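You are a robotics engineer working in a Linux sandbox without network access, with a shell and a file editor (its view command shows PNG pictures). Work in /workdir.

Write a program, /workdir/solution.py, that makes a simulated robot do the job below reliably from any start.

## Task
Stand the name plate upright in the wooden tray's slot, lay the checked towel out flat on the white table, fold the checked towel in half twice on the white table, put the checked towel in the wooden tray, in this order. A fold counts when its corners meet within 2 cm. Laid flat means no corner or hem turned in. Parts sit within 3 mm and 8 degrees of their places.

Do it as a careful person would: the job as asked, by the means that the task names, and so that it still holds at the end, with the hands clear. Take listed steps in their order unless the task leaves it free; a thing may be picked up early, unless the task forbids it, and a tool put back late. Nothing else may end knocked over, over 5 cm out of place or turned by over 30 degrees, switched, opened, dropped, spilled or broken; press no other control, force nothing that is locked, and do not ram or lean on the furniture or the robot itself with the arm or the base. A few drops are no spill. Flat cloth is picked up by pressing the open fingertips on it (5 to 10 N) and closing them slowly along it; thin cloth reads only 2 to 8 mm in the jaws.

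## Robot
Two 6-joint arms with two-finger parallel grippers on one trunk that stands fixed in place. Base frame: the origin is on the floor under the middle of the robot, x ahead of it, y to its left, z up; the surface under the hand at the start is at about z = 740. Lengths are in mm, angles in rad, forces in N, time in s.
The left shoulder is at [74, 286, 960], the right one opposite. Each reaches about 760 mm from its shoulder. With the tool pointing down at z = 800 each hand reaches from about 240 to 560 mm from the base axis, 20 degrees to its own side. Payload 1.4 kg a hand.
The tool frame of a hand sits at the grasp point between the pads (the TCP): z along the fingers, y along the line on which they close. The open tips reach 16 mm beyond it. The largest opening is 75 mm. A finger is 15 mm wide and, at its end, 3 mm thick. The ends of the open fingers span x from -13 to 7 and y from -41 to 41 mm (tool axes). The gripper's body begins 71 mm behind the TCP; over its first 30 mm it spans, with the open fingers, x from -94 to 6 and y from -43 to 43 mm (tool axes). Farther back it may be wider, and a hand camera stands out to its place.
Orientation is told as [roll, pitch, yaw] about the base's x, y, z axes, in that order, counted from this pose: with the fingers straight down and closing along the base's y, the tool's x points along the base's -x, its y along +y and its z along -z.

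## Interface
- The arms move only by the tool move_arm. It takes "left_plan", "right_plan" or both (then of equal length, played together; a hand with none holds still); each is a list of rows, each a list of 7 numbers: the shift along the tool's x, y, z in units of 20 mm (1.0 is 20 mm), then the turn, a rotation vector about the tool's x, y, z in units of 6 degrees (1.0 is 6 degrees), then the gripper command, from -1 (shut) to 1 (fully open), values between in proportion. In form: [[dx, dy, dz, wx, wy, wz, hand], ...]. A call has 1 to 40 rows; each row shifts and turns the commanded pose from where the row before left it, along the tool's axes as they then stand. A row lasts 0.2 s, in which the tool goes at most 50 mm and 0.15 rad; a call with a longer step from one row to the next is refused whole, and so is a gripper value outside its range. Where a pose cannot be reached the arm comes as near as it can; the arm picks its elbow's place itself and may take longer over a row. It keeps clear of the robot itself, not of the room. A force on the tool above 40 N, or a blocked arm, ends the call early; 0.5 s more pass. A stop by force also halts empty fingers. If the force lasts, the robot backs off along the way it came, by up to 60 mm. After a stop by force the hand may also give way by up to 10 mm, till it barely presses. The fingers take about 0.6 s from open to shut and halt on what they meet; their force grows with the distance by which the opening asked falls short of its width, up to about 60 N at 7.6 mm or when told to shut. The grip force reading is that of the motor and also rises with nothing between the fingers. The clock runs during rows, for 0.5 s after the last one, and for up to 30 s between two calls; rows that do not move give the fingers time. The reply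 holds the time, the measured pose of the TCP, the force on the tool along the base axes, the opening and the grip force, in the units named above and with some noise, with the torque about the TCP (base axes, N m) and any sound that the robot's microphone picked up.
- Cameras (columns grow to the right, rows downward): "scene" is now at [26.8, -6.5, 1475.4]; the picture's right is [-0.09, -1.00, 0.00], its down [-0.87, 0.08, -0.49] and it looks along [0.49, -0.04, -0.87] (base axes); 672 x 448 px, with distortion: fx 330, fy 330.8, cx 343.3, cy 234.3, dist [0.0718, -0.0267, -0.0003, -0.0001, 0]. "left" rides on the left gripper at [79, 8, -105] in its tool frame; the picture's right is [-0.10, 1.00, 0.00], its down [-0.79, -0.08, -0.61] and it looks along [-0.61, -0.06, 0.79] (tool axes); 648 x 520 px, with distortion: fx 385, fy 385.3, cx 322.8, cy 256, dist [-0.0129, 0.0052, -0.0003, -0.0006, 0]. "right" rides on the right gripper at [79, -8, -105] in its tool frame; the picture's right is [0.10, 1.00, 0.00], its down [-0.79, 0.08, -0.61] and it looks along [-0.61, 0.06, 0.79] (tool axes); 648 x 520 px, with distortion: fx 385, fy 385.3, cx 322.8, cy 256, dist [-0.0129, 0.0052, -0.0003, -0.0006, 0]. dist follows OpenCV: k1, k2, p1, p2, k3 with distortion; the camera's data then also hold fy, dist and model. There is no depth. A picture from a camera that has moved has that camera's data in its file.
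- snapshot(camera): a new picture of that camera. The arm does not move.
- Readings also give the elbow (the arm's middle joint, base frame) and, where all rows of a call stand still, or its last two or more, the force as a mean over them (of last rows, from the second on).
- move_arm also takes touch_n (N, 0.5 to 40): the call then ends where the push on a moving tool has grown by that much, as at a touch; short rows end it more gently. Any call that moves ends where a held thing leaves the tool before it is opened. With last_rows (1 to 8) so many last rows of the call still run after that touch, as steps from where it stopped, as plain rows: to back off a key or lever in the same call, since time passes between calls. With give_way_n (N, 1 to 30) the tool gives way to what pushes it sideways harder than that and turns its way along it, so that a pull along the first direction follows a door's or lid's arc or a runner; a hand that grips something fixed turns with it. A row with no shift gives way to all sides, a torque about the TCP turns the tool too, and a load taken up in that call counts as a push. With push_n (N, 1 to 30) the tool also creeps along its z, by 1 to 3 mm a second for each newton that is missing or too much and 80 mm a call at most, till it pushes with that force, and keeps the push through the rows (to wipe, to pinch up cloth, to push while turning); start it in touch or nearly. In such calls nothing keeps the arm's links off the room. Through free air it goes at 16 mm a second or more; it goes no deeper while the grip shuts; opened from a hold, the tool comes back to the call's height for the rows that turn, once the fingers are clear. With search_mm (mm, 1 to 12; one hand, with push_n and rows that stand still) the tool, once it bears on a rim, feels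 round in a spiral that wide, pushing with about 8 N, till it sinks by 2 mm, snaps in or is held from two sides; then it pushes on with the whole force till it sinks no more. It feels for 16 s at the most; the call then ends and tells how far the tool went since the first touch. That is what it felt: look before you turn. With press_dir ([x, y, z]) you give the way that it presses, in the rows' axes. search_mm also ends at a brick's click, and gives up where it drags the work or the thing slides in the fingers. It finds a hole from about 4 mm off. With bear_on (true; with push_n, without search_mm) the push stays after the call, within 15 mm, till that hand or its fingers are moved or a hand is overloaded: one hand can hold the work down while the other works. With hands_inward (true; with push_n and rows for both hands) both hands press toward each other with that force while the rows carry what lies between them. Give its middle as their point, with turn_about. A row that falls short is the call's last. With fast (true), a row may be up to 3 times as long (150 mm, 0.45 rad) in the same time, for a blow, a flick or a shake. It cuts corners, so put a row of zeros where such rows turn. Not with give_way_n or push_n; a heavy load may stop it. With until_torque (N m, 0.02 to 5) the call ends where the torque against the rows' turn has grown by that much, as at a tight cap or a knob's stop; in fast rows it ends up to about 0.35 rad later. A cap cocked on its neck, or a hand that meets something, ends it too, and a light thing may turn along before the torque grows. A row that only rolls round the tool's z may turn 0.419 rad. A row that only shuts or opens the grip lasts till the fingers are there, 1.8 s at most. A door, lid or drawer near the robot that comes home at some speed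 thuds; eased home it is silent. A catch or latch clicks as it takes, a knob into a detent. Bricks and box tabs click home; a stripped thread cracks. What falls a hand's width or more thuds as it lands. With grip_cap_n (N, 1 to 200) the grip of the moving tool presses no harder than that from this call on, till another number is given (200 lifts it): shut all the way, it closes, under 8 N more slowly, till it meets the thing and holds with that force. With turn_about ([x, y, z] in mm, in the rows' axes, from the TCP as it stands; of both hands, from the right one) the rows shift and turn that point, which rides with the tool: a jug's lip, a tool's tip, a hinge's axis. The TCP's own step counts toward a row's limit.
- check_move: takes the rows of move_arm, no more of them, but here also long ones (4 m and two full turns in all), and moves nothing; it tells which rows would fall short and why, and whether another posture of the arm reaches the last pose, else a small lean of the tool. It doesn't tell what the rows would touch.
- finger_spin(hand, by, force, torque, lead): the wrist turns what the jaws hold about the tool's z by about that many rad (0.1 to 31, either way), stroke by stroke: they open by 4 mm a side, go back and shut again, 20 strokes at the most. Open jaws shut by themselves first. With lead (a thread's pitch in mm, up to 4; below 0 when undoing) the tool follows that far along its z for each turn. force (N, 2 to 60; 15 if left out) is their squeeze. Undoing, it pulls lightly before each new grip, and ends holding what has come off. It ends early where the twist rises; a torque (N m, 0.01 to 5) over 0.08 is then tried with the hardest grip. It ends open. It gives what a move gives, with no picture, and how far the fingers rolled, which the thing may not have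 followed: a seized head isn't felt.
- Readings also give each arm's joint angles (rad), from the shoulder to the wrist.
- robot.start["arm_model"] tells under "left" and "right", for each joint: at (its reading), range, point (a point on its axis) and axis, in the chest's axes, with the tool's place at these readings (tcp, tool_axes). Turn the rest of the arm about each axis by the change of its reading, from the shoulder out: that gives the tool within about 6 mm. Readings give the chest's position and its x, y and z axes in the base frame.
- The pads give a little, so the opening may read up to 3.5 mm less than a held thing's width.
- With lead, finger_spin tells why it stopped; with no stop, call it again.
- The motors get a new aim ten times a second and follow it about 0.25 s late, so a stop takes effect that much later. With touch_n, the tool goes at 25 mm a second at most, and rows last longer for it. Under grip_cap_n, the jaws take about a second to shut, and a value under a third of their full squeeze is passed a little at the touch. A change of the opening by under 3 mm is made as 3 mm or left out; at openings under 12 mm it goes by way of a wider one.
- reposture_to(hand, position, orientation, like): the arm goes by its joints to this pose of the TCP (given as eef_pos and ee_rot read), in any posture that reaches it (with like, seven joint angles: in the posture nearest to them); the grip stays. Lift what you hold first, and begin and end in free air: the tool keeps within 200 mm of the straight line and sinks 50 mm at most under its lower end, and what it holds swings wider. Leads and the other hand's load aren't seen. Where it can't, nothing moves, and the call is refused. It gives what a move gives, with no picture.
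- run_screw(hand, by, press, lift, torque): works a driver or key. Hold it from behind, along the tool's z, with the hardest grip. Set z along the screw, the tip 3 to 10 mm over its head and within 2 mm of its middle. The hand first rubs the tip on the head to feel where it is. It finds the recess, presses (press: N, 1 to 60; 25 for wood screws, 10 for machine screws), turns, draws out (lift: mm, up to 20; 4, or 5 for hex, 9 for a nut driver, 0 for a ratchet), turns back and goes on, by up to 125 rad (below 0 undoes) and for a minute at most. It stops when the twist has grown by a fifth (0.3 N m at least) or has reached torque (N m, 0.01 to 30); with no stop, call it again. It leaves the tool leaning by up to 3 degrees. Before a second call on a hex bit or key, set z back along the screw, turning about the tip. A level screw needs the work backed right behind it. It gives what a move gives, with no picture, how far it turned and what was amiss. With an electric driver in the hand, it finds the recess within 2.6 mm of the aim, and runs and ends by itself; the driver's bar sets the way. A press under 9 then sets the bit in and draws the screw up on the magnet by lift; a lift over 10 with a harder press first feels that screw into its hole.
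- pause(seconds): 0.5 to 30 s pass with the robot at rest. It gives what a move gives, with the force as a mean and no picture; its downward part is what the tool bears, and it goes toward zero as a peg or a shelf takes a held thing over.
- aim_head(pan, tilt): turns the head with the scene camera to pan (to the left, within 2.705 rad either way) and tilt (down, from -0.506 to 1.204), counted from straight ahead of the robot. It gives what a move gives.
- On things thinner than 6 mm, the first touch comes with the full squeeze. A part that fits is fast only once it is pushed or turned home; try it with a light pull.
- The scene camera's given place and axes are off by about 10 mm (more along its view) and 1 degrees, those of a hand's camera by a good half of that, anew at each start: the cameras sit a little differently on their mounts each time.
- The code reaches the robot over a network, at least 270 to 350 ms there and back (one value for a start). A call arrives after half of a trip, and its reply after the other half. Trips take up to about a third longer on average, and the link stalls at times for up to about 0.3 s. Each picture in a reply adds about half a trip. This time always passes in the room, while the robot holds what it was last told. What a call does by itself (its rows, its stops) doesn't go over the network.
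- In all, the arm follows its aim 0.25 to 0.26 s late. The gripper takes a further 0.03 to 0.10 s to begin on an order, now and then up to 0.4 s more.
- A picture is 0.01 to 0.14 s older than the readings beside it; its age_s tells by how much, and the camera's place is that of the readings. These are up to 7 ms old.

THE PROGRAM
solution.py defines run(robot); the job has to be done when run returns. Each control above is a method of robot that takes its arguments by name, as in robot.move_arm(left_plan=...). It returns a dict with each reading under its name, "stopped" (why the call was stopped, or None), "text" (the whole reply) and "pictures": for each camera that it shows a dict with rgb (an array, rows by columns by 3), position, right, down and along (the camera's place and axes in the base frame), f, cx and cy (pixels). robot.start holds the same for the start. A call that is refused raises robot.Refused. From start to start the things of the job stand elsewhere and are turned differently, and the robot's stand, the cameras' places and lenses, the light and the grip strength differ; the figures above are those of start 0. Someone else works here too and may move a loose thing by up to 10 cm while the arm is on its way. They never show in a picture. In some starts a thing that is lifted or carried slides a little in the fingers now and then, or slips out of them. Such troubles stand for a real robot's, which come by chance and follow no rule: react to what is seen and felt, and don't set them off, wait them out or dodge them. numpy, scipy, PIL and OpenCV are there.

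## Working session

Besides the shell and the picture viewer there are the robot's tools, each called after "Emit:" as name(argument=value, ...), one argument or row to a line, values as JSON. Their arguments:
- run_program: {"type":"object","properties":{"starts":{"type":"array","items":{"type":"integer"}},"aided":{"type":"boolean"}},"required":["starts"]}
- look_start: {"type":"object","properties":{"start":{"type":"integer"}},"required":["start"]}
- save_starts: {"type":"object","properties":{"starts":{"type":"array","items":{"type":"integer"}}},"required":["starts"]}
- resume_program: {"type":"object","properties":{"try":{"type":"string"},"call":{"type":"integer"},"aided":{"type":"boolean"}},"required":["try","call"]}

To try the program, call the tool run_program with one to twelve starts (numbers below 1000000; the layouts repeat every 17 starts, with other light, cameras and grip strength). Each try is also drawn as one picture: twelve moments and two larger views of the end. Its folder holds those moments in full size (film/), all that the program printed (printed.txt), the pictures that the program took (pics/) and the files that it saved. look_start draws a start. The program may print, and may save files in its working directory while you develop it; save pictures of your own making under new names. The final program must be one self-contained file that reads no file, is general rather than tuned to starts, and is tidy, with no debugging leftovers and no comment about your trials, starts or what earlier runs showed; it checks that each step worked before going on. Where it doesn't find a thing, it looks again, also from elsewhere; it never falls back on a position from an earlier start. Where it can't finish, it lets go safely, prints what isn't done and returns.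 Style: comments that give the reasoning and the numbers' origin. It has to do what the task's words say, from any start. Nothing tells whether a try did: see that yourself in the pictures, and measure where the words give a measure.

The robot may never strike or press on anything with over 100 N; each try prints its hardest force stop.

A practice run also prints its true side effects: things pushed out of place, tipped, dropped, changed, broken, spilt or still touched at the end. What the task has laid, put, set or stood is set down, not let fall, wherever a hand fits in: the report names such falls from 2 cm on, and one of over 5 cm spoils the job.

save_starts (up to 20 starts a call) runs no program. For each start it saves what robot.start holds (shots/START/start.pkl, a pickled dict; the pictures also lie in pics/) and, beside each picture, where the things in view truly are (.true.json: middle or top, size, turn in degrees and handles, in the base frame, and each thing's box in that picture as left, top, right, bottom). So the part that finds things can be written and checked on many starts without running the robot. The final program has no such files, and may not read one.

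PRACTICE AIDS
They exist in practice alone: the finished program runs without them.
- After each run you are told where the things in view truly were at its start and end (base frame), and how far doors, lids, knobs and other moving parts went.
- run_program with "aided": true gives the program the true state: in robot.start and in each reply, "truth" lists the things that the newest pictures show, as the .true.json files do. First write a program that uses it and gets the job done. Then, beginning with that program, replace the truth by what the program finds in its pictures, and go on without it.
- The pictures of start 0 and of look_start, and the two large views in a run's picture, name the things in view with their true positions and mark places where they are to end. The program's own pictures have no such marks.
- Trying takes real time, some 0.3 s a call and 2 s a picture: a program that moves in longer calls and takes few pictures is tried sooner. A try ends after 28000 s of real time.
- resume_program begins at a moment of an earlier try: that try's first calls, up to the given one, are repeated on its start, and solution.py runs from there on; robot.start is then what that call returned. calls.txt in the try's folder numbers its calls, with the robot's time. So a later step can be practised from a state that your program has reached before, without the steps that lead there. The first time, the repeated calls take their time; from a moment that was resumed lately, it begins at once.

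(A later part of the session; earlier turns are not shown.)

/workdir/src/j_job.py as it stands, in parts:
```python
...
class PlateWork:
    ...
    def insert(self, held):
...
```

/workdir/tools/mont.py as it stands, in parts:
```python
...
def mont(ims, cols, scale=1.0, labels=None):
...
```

```bash
cd /workdir; cat src/d_towel.py; cat tools/mont.py tools/off.py; for s in 3012 8016 9003 12000; do echo $s; ls runs/152_start$s/pics/*.png | xargs -n1 basename | tr '\n' ' '; echo; done; head -5 runs/152_start3012/calls.txt
```

```text
# ---------------------------------------------------------------- seeing the table and the towel

TABLE_SIZE = vec(590, 1070)       # as measured, like the towel's size
CHECK = 20.0                      # the towel is 22 by 16 checks
TOWEL = vec(440, 320)
CLOTH_Z = TABLE_Z + 1.5
RES = 2.0                         # mm a pixel in top views, about the scene camera's resolution


def level_grid(low, high):
    x, y = np.meshgrid(np.arange(low[0], high[0], RES), np.arange(low[1], high[1], RES), indexing="ij")
    return np.stack([x, y, np.full_like(x, CLOTH_Z)], -1)


def find_table(view, tray):
    """The table top's (low, high) corners. It stands square to the robot, so each edge is a line with a
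    gradient nearly all along it. The stand hides the near edge, which follows from the depth."""
    grid = level_grid((200, -1100), (1100, 1100))
    x, y = grid[:, 0, 0], grid[0, :, 1]
    red, yellow = view.hues(0.5)
    layers = [sample(image, view.project(grid)) for image in (np.log(view.rgb[..., 1] + np.float32(10)), 3 * red, 3 * yellow)]

    def edges(axis, part):
        slopes = [ndimage.gaussian_filter(layer, np.roll((2, 6), axis), order=np.roll((1, 0), axis)) for layer in layers]
        return np.percentile(np.linalg.norm(slopes, axis=0)[part], 20, axis=1 - axis)

    back = edges(0, np.s_[:, np.abs(y - tray[1] + np.sign(tray[1]) * 250) < 300]) * (np.abs(x - tray[0] - 300) < 180)
    far = x[np.argmax(back > 0.7 * back.max())]
    sides = edges(1, (x > far - 400) & (x < far - 15))
    pairs = sides * np.interp(y + TABLE_SIZE[1], y, ndimage.maximum_filter1d(sides, 21), right=0)
    right = y[np.argmax(pairs * (np.abs(y + TABLE_SIZE[1] / 2 - tray[1]) < TABLE_SIZE[1] / 2 - 70))]
    return vec(far - TABLE_SIZE[0], right), vec(far, right + TABLE_SIZE[1])


class Top:
    """The table from above, in units of the towel's red ink; the white checks look like the table."""

    def __init__(self, view, table, tray):
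        self.view, self.low = view, table[0] - 30
        grid = level_grid(self.low, table[1] + 30)
        self.points, pixels = grid[..., :2], view.project(grid)
        behind = view.on_level(pixels, RIM_Z + 30)
        on_tray = [(np.abs(into(tray, p)) < TRAY_HALF + (25, 8)).all(-1) for p in (grid, behind)]
        self.seen = (view.inside(pixels, 2) & (sample(view.hidden().astype(np.float32), pixels) < 0.5) &
                     (sample(view.rgb[..., 0], pixels) > 28) & ~on_tray[0] & ~on_tray[1] &
                     ((self.points > table[0] - 5) & (self.points < table[1] + 5)).all(-1))
        red = sample(view.hues(0.5)[0], pixels)
        # Against the table, log(R/G) measures 0.27 more on pink checks and 0.93 more on red ones.
        ink = np.interp(red - np.percentile(red[self.seen], 20), (0.03, 0.27, 0.5, 0.93), (0, 1, 1.5, 2))
        self.ink = (ink * self.seen).astype(np.float32)
        self.cloth = self.outline()

    def outline(self):
        """The patch that holds the most red checks, with the white ones filled in."""
        inked = cv2.morphologyEx((self.ink > 0.7).astype(np.uint8), cv2.MORPH_OPEN, np.ones((3, 3), np.uint8))
        closed = cv2.morphologyEx(inked, cv2.MORPH_CLOSE, cv2.getStructuringElement(cv2.MORPH_ELLIPSE, (21, 21)))
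        labels, _ = ndimage.label(ndimage.binary_fill_holes(closed))
        reds = np.bincount(labels.ravel(), ((self.ink > 1.6) & (labels > 0)).ravel())
        return (labels == reds.argmax()) & (reds.max() > 100)

    def share(self):
        return self.cloth.sum() * RES ** 2 / TOWEL.prod()

    def at(self, points, image=None):
        image = self.ink if image is None else image.astype(np.float32)
        return sample(image, ((points - self.low) / RES)[..., ::-1])

    def inner(self, depth):
        """The points that lie at least that deep inside the outline."""
        return self.points[cv2.distanceTransform(self.cloth.astype(np.uint8), cv2.DIST_L2, 5) * RES >= depth]

    def bare(self, clearance):
        """The points with nothing but table that far round them."""
        free = (self.seen & ~self.cloth).astype(np.uint8)
        return self.points[cv2.distanceTransform(free, cv2.DIST_L2, 5) * RES >= clearance]

    def offset(self, other, point, guess, radius, reach):
        """Where the cloth that lies round point here lies in the other view: the shift, within reach of
        guess, and how alike the two then look (0 to 1)."""
        half, more = int(radius / RES), int(reach / RES)
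        patch, window = (point + cells((-n, -n), (n + 1, n + 1)) * RES for n in (half, half + more))
        ours, weight = self.at(patch), self.at(patch, self.seen) * (np.linalg.norm(patch - point, axis=-1) < radius)
        theirs, seen = other.at(window + guess), other.at(window + guess, other.seen)
        sums = [cv2.matchTemplate(np.float32(a * seen), np.float32(b * weight), cv2.TM_CCORR)
                for a, b in ((theirs, ours), (theirs ** 2, 1), (1, ours ** 2))]
        likeness = sums[0] / np.sqrt(np.maximum(sums[1] * sums[2], 1.0))
        best = np.array(np.unravel_index(likeness.argmax(), likeness.shape))
        return guess + (best - more) * RES, likeness.max()

    def within(self, tip, reach):
        """The point that lies deepest in the outline within reach of tip: at a corner, on its bisector."""
        depth = cv2.distanceTransform(self.cloth.astype(np.uint8), cv2.DIST_L2, 5)
        depth[np.linalg.norm(self.points - tip, axis=-1) > reach] = 0
        return self.points.reshape(-1, 2)[depth.argmax()] if depth.max() > 0 else tip

    def ends(self, worth, count):
        """The points of the towel, 90 mm or more apart, for which worth, a function of points, is highest."""
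        points, found = self.inner(1), []
        while len(points) and len(found) < count:
            found.append(points[np.argmax(worth(points))])
            points = points[np.linalg.norm(points - found[-1], axis=1) > 90]
        return found

    def extent(self, frame, low, high, grazing=False):
        """The box, in that frame, round all ink between low and high; None if there is next to none. At a
        grazing angle the cloth is too pale for an outline, so the threshold then goes by the deepest red in view."""
        pale = ndimage.binary_opening(self.ink > max(self.ink.max() / 4, 0.35), np.ones((3, 3)))
        points = into(frame, self.points[pale if grazing else self.cloth & (self.ink > 0.6)])
        points = points[((points > low) & (points < high)).all(1)]
        return np.percentile(points, (0.5, 99.5), axis=0) + [[-RES / 2], [RES / 2]] if len(points) > 100 else None

    def grain(self, point):
        """The heading of the threads round point, to a quarter turn: the checks' edges run along them."""
        slopes = as_complex(np.stack(np.gradient(ndimage.gaussian_filter(self.ink, 1)), -1))
        slopes = slopes[self.seen & (np.linalg.norm(self.points - point, axis=-1) < 35)]
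        return float(np.angle((np.abs(slopes) * np.exp(4j * np.angle(slopes))).sum()) / 4)

    def stripe(self, frame, low, high):
        """Where along that frame's x, to a period, the middle of an inked stripe lies between low and high."""
        points = out_of(frame, np.mgrid[low[0]:high[0]:RES, low[1]:high[1]:RES].transpose(1, 2, 0))
        seen = self.at(points, self.seen) > 0.9
        ink = (self.at(points) - (self.at(points) * seen).sum(0) / np.maximum(seen.sum(0), 1)) * seen
        return np.angle((ink * np.exp(1j * np.pi * into(frame, points)[..., 0] / CHECK)).sum()) * CHECK / np.pi

    def reds(self):
        """The middles of the red checks."""
        smooth = ndimage.gaussian_filter(self.ink, 4 / RES)
        peaks = self.points[(smooth == ndimage.maximum_filter(smooth, 9)) & (smooth > 1.35) & self.cloth]
        if not len(peaks):
            return peaks
        around = np.mgrid[-14:15:2, -14:15:2].reshape(2, -1).T
        around = around[np.linalg.norm(around, axis=1) < 15]
        for _ in range(3):
            weights = np.clip(self.at(peaks[:, None] + around) - 1.2, 1e-3, 0.5)
            peaks = peaks + weights @ around / weights.sum(1, keepdims=True)
        return peaks

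    def sheets(self, reds=None):
        """The open parts of the towel, the largest first. Each starts from two red checks, if possible with a third at a right angle."""
        reds = self.reds() if reds is None else reds
        z = as_complex(reds)
        seeds, found, used = [], [], set()
        for i, j in zip(*np.nonzero(np.abs(np.abs(z - z[:, None]) - 2 * CHECK) < 5)):
            step = z[j] - z[i]
            seeds.append((abs(abs(step) - 2 * CHECK) + min(np.abs(z - z[i] - 1j * step).min(), 8), i, np.angle(step)))
        for _, i, angle in sorted(seeds):
            if i not in used:
                found.append(Sheet(self, reds, i, angle))
                used.update(found[-1].members)
        found.sort(key=lambda sheet: -len(sheet.members))
        return [sheet for k, sheet in enumerate(found)
                if all(np.isin(sheet.members, larger.members).mean() < 0.5 for larger in found[:k])]


def reds_in_tray(view, tray):
    """The area of red checks, in mm2, that shows inside the tray and round its rim. Their
    log(R/G) exceeds log(G/B) by 0.55; on the wood it falls short by 0.1."""
    places = cells((-95, -75), (96, 76)) * RES
    red, yellow = view.hues(0.5)
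    points = out_of(tray, places)
    reds = sample(red - yellow, view.project(np.dstack([points, np.full(points.shape[:2], RIM_Z - 8)]))) > 0.3
    inside = (np.abs(places) < TRAY_HALF + 4).all(-1)
    return (reds & inside).sum() * RES ** 2, (reds & ~inside).sum() * RES ** 2


def as_complex(points):
    return np.asarray(points, float) @ (1, 1j)


def cells(low, high):
    return np.mgrid[low[0]:high[0], low[1]:high[1]].transpose(1, 2, 0)


def on_towel(points):
    return ((points > 0) & (points < TOWEL)).all(-1)


Corner = namedtuple("Corner", "flaw frame")       # frame: (x, y, yaw), with the cloth in its first quadrant
CORNERS = [vec(x * TOWEL[0], y * TOWEL[1], k * np.pi / 2) for k, (x, y) in enumerate(((0, 0), (1, 0), (1, 1), (0, 1)))]
ROUND_CORNER = (cells((-1, -1), (3, 3)).reshape(-1, 2) + 0.5) * CHECK      # 3 by 3 checks and the table next to them
CLEAN = 0.36        # a corner that lies flat has a flaw of 0.05 to 0.3, one with a check missing over 0.55


class Sheet:
    """An open part of the towel, followed from red check to red check. Places on the cloth are
    counted in mm from corner 0, with x along a long hem."""

    def __init__(self, top, reds, seed, angle):
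        self.top, self.turn = top, np.exp(1j * angle)
        self.members, self.on_cloth, self.on_table = [seed], np.zeros((1, 2)), reds[[seed]]
        steps = 2 * CHECK * np.array([(1, 0), (0, 1), (-1, 0), (0, -1)])
        while True:
            nexts, joined = np.unique((self.on_cloth[:, None] + steps).reshape(-1, 2), axis=0, return_counts=True)
            misses = as_complex(reds) - as_complex(self.place(nexts))[:, None]
            back = as_complex(self.on_table)[np.linalg.norm(nexts[:, None] - self.on_cloth, axis=-1).argmin(1)]
            misses /= np.exp(1j * np.angle(back - as_complex(self.place(nexts)) + 1e-9))[:, None]
            # A ridge brings the next check nearer, but hardly takes it aside.
            gaps = np.hypot(misses.real / np.where(misses.real > 0, 2.5, 1), misses.imag) / np.minimum(joined, 1.5)[:, None]
            gaps[:, self.members] = gaps[np.isin(as_complex(nexts), as_complex(self.on_cloth))] = np.inf
            fits = gaps.min(1) < min(gaps.min() + 1.5, 5.5)       # the surest ones first
            if not fits.any():
                break
            self.members += list(gaps.argmin(1)[fits])
            self.on_cloth, self.on_table = np.vstack([self.on_cloth, nexts[fits]]), reds[self.members]
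        self.find_hems()
        self.corners = [Corner(self.flaws(out_of(corner, ROUND_CORNER)), self.frames(corner[:2]) + (0, 0, corner[2]))
                        for corner in CORNERS]

    def frames(self, points):
        """Where these places of the cloth lie and how it is turned there: a rigid fit to the checks near each."""
        m, z, q = as_complex(self.on_cloth), as_complex(self.on_table), as_complex(points)[..., None]
        squares = np.abs(q - m) ** 2
        wide, close = (np.exp((squares.min(-1, keepdims=True) - squares) / (2 * s * s)) for s in (70, 25))
        wide, close = wide / wide.sum(-1, keepdims=True), close / close.sum(-1, keepdims=True)
        turn = (wide * (z - (wide @ z)[..., None]) * np.conj(m - (wide @ m)[..., None])).sum(-1) + 20 * self.turn
        place = close @ z + turn / np.abs(turn) * (q[..., 0] - close @ m)
        return np.stack([place.real, place.imag, np.angle(turn)], -1)

    def place(self, points):
        return self.frames(points)[..., :2]

    def pattern(self, points):
        """Two sets of stripes add up to 0 (white), 1 (pink) or 2 (red)."""
        return (np.abs(wrap(points - self.on_cloth[0], 2 * CHECK)) < CHECK / 2).sum(-1)

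    def find_hems(self):
        """Lays the towel's rectangle at the place that looks most like a corner and takes in most checks."""
        options = []
        for turn in np.arange(4) * np.pi / 2:
            tips = (self.on_cloth[:, None] - out_of(vec(0, 0, turn), (cells((0, 0), (2, 2)) + 0.5) * CHECK).reshape(-1, 2))
            tips = tips.reshape(-1, 2)
            flaws = self.flaws(tips[:, None] + out_of(vec(0, 0, turn), ROUND_CORNER))
            for k in np.argsort(flaws)[:4]:
                for frame in (np.r_[tips[k], turn], np.r_[out_of(np.r_[tips[k], turn], (TOWEL[1], 0)), turn + np.pi / 2]):
                    checks = into(frame, self.on_cloth)       # in doubt, the hem that shows more is the long one
                    options.append((on_towel(checks).sum() - 30 * min(flaws[k], 0.5) - flaws[k] + np.ptp(checks[:, 0]) / 1e4, frame))
        frame = max(options, key=lambda option: option[0])[1]
        self.on_cloth, self.turn = into(frame, self.on_cloth).round(), self.turn * np.exp(1j * frame[2])

    def errors(self, points, inside, unseen=0.6):
        """How far the ink at these places is from the expected one; a check that is missing is off by 1 or 2."""
        places = self.place(points)
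        return np.where(self.top.at(places, self.top.seen) > 0.5,
                        np.abs(self.top.at(places) - self.pattern(points) * inside), unseen)

    def flaws(self, points):
        """The three worst errors round a corner. The fingers often hide the outer checks, which is no flaw by itself."""
        errors = self.errors(points, ROUND_CORNER.min(1) > 0, np.where(ROUND_CORNER.max(1) < 2 * CHECK, 0.47, 0.3))
        return np.sqrt(np.mean(np.sort(errors)[..., -3:] ** 2, -1))

    def faults(self):
        """For each of the towel's checks, whether it is not where it belongs."""
        checks = (cells((0, 0), np.int32(TOWEL / CHECK)) + 0.5) * CHECK
        return self.errors(checks, 1) > 0.6

    def insets(self, k):
        """How far from its two ends the hem that starts at corner k first lies open for three checks, on bare table."""
        count = int(TOWEL[k % 2] / CHECK)
        checks = (cells((0, -1), (count, 3)) + 0.5) * CHECK
        good = (self.errors(out_of(CORNERS[k], checks), checks[..., 1] > 0) < 0.6).all(1)
        starts = np.flatnonzero(np.convolve(good, np.ones(3), "valid") == 3)
        return CHECK * (vec(starts[0], count - 3 - starts[-1]) if len(starts) else vec(count, count))

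    def scale(self):
        """How large a mm of flat cloth shows, along and across: the camera's calibration leaves about 2 percent."""
        steps, runs = self.on_cloth[:, None] - self.on_cloth, np.linalg.norm(self.on_table[:, None] - self.on_table, axis=-1)
        return vec(*(np.median(np.r_[runs[(steps == step).all(-1)] / (2 * CHECK), 1.0]) for step in 2 * CHECK * np.eye(2)))

    def slack(self):
        """By how much the shortest of the four hems is too short: ridges take that up."""
        tips = np.array([corner.frame[:2] for corner in self.corners])
        return float(np.max(np.tile(TOWEL * self.scale(), 2) - np.linalg.norm(np.roll(tips, -1, 0) - tips, axis=1)))

    def white_corner(self):
        return int(np.argmin([self.pattern(out_of(corner, (CHECK / 2, CHECK / 2))) for corner in CORNERS]))

    def tip_ink(self, k, close, shift):
        """How much ink a close view shows at the tip of corner k, against the same piece of each hem two checks on."""
        tip, shares = cells((2, -4), (16, 5)).reshape(-1, 2) * 2 + 1.0, []
        for order in (1, -1):
            pieces = (out_of(CORNERS[k], (tip + (on, 0))[:, ::order]) for on in (0, 2 * CHECK))
            ours, usual = (close.at(self.place(piece) + shift).sum() for piece in pieces)
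            shares.append(ours / max(usual, 10))
        return np.mean(shares)

    def outline(self):
        """The frame (x, y, yaw) in the middle of all that shows ink, and its size along and across the checks."""
        frame = self.frames(self.on_cloth.mean(0))
        points = into(frame, self.top.points[self.top.cloth & (self.top.ink > 0.6)])
        low, high = np.percentile(points, (0.2, 99.8), axis=0)
        return np.r_[out_of(frame, (low + high) / 2), frame[2]], (high - low + RES) / self.scale()
import sys, cv2, numpy as np
def mont(ims, cols, scale=1.0, labels=None):
    ims=[cv2.resize(i,None,fx=scale,fy=scale,interpolation=cv2.INTER_AREA if scale<1 else cv2.INTER_CUBIC) for i in ims]
    h=max(i.shape[0] for i in ims); w=max(i.shape[1] for i in ims)
    rows=(len(ims)+cols-1)//cols
    out=np.zeros((rows*h,cols*w,3),np.uint8)
    for k,i in enumerate(ims):
        r,c=divmod(k,cols)
        if i.ndim==2: i=cv2.cvtColor(i,cv2.COLOR_GRAY2BGR)
        out[r*h:r*h+i.shape[0],c*w:c*w+i.shape[1]]=i
        if labels: cv2.putText(out,str(labels[k]),(c*w+4,r*h+16),cv2.FONT_HERSHEY_SIMPLEX,0.5,(0,255,255),1,cv2.LINE_AA)
    return out
if __name__=='__main__':
    out,cols,scale=sys.argv[1],int(sys.argv[2]),float(sys.argv[3])
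    fs=sys.argv[4:]
    cv2.imwrite(out,mont([cv2.imread(f) for f in fs],cols,scale,[f[-28:] for f in fs]))
"""offline helpers: the program's namespace and a Body without a robot"""
import sys,glob,pickle,types; sys.path.insert(0,'/workdir/tools')
from pk import load,thing
from mont import mont
src=''.join(open(f).read() for f in sorted(glob.glob('/workdir/src/[a-z]_*.py')))
exec(compile(src,'sol','exec'),globals())
np.set_printoptions(precision=1,suppress=True,linewidth=220)
def body(i=0):
    return Body(types.SimpleNamespace(start=pickle.load(open(f'/workdir/shots/{i%17}/start.pkl','rb'))))
def views(b,pat):
    rs=[load(f) for f in sorted(glob.glob(pat))]
    vs=[b.correct(View(r['pic'],r['cam'])) for r in rs]
    for v,r in zip(vs,rs):
        v.rec=r
        if v.camera in HANDS: v.opening=r['state'].get(v.camera+'_grip_width',75)
    return vs
def dots(v,uv,col=(0,255,0),im=None,r=1):
    im=v.rgb[:,:,::-1].copy() if im is None else im
    for p in np.reshape(uv,(-1,2)): cv2.circle(im,(int(p[0]*8),int(p[1]*8)),r*8,col,-1,cv2.LINE_AA,3)
    return im
def calibrated(i,run='024'):
    cal=pickle.load(open('/workdir/tmp/cal.pkl','rb')); b=body(i); t,b.mount,e=cal[i]
    for h in HANDS: b.arm[h].error=e[h]
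    vs=views(b,f'/workdir/runs/{run}_start{i}/s*.pkl')
    for h in HANDS: b.fingers[h]=find_fingers([v for v in vs[:9] if v.camera==h])[1]
    return b,[b.correct(v) for v in vs],t
def plane(v,o,a,c,ha,hc,res):
    A,C=np.meshgrid(np.arange(-ha,ha+1e-6,res),np.arange(-hc,hc+1e-6,res))
    uv=v.project(o+A[...,None]*a+C[...,None]*c).astype(np.float32)
    return cv2.remap(v.rgb[:,:,::-1].copy(),uv[...,0],uv[...,1],cv2.INTER_CUBIC)
def tried(run,i):
    b=body(i); d=f'/workdir/runs/{run}_start{i}'; t,b.mount,e,*rest=pickle.load(open(d+'/cal.pkl','rb')); b.table=rest[0] if rest else None
    for h in HANDS: b.arm[h].error=e[h]
    vs=views(b,d+'/s*.pkl')
    return b,dict(zip([int(f.split('/s')[-1][:3]) for f in sorted(glob.glob(d+'/s*.pkl'))],vs)),t
3012
000_left.png 000_right.png 000_scene.png 003_scene.png 005_scene.png 007_scene.png 011_left.png 013_left.png 016_left.png 020_right.png 023_right.png 025_right.png 028_right.png 031_scene.png 034_right.png 039_right.png 050_right.png 062_right.png 065_scene.png 078_scene.png 079_scene.png 092_scene.png 093_scene.png 095_left.png 103_scene.png 105_right.png 123_scene.png 129_right.png 140_scene.png 145_scene.png 147_left.png 148_right.png 150_left.png 151_right.png 169_scene.png 171_left.png 173_left.png 175_right.png 177_right.png 180_left.png 181_right.png 183_left.png 184_right.png 201_scene.png 208_scene.png 210_left.png 212_left.png 218_scene.png 220_left.png 223_right.png 239_left.png 248_scene.png 250_scene.png 253_scene.png 255_scene.png 265_scene.png 272_scene.png 278_scene.png 280_right.png 282_right.png 287_left.png 310_scene.png 
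8016
000_left.png 000_right.png 000_scene.png 003_scene.png 005_scene.png 007_scene.png 011_left.png 013_left.png 015_left.png 020_right.png 023_right.png 025_right.png 028_right.png 031_scene.png 034_right.png 039_right.png 050_right.png 062_right.png 065_scene.png 078_scene.png 079_scene.png 092_scene.png 093_scene.png 094_scene.png 099_scene.png 101_left.png 110_scene.png 112_right.png 130_scene.png 135_right.png 147_scene.png 152_scene.png 154_left.png 155_right.png 157_left.png 158_right.png 177_scene.png 179_right.png 181_right.png 183_left.png 185_left.png 188_left.png 189_right.png 191_left.png 192_right.png 206_scene.png 213_scene.png 215_left.png 217_left.png 224_scene.png 226_left.png 229_right.png 244_left.png 255_scene.png 257_scene.png 260_scene.png 262_scene.png 265_scene.png 267_scene.png 277_scene.png 286_scene.png 294_scene.png 295_scene.png 297_left.png 299_left.png 306_scene.png 308_right.png 316_scene.png 318_right.png 329_scene.png 331_left.png 333_left.png 335_left.png 344_scene.png 346_right.png 355_scene.png 357_right.png 
9003
000_left.png 000_right.png 000_scene.png 003_scene.png 005_scene.png 007_scene.png 011_left.png 013_left.png 016_left.png 020_right.png 023_right.png 025_right.png 028_right.png 031_scene.png 034_right.png 036_right.png 038_right.png 043_right.png 054_right.png 067_right.png 069_scene.png 082_scene.png 083_scene.png 096_scene.png 097_scene.png 099_left.png 109_scene.png 111_right.png 124_scene.png 129_right.png 141_scene.png 147_scene.png 149_left.png 150_right.png 152_left.png 153_right.png 171_scene.png 173_right.png 175_right.png 177_left.png 179_left.png 182_left.png 183_right.png 185_left.png 186_right.png 201_scene.png 208_scene.png 210_left.png 212_left.png 219_scene.png 221_left.png 224_right.png 239_left.png 248_scene.png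 250_scene.png 253_scene.png 255_scene.png 265_scene.png 271_scene.png 277_scene.png 279_right.png 281_right.png 286_left.png 308_scene.png 
12000
000_left.png 000_right.png 000_scene.png 003_scene.png 005_scene.png 007_scene.png 011_left.png 013_left.png 016_left.png 020_right.png 023_right.png 025_right.png 028_right.png 031_scene.png 034_right.png 039_right.png 050_right.png 062_right.png 065_scene.png 078_scene.png 079_scene.png 092_scene.png 093_scene.png 095_left.png 097_left.png 099_left.png 102_left.png 112_scene.png 114_right.png 130_scene.png 135_left.png 148_scene.png 153_scene.png 154_scene.png 159_scene.png 161_left.png 170_scene.png 172_right.png 185_scene.png 190_right.png 204_scene.png 209_scene.png 210_scene.png 214_scene.png 216_left.png 218_left.png 220_left.png 227_scene.png 229_right.png 240_scene.png 245_scene.png 246_scene.png 250_scene.png 252_left.png 261_scene.png 263_right.png 277_scene.png 282_scene.png 283_scene.png 287_scene.png 289_left.png 297_scene.png 299_right.png 314_scene.png 319_right.png 331_scene.png 
1 3.4 s move_arm
2 4.8 s aim_head
3 5.2 s snapshot
4 7.5 s aim_head
5 7.9 s snapshot
```

```bash
cd /workdir; cat > tools/sc.py <<'E'
import sys,glob,cv2,re
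sys.path.insert(0,'/workdir/tools')
from mont import mont
run,a,b,out=sys.argv[1],int(sys.argv[2]),int(sys.argv[3]),sys.argv[4]
cams=sys.argv[5] if len(sys.argv)>5 else 'scene'
cols=int(sys.argv[6]) if len(sys.argv)>6 else 4
t={int(l.split()[0]):l.split()[1] for l in open(f'runs/{run}/calls.txt') if l[0].isdigit()}
ims,names=[],[]
for f in sorted(glob.glob(f'runs/{run}/pics/*.png')):
    n,c=f.split('/')[-1][:-4].split('_'); n=int(n)
    if a<=n<=b and (c in cams or cams=='all'):
        im=cv2.imread(f)
        if c=='scene': im=cv2.resize(im[115:325,170:510],None,fx=1.4,fy=1.4,interpolation=cv2.INTER_CUBIC)
        else: im=cv2.resize(im[60:460],(476,294),interpolation=cv2.INTER_AREA)
        ims.append(im); names.append(f'{n} {c} {t.get(n)}')
cv2.imwrite(out,mont(ims,cols,1.0,names))
E
python3 tools/sc.py 152_start3012 169 290 tmp/a.png all 4; python3 tools/sc.py 152_start8016 177 360 tmp/b.png scene 4;  python3 tools/sc.py 152_start9003 201 310 tmp/c.png all 4; python3 tools/sc.py 152_start12000 90 340 tmp/d.png scene 4
```

```text
(no output)
```

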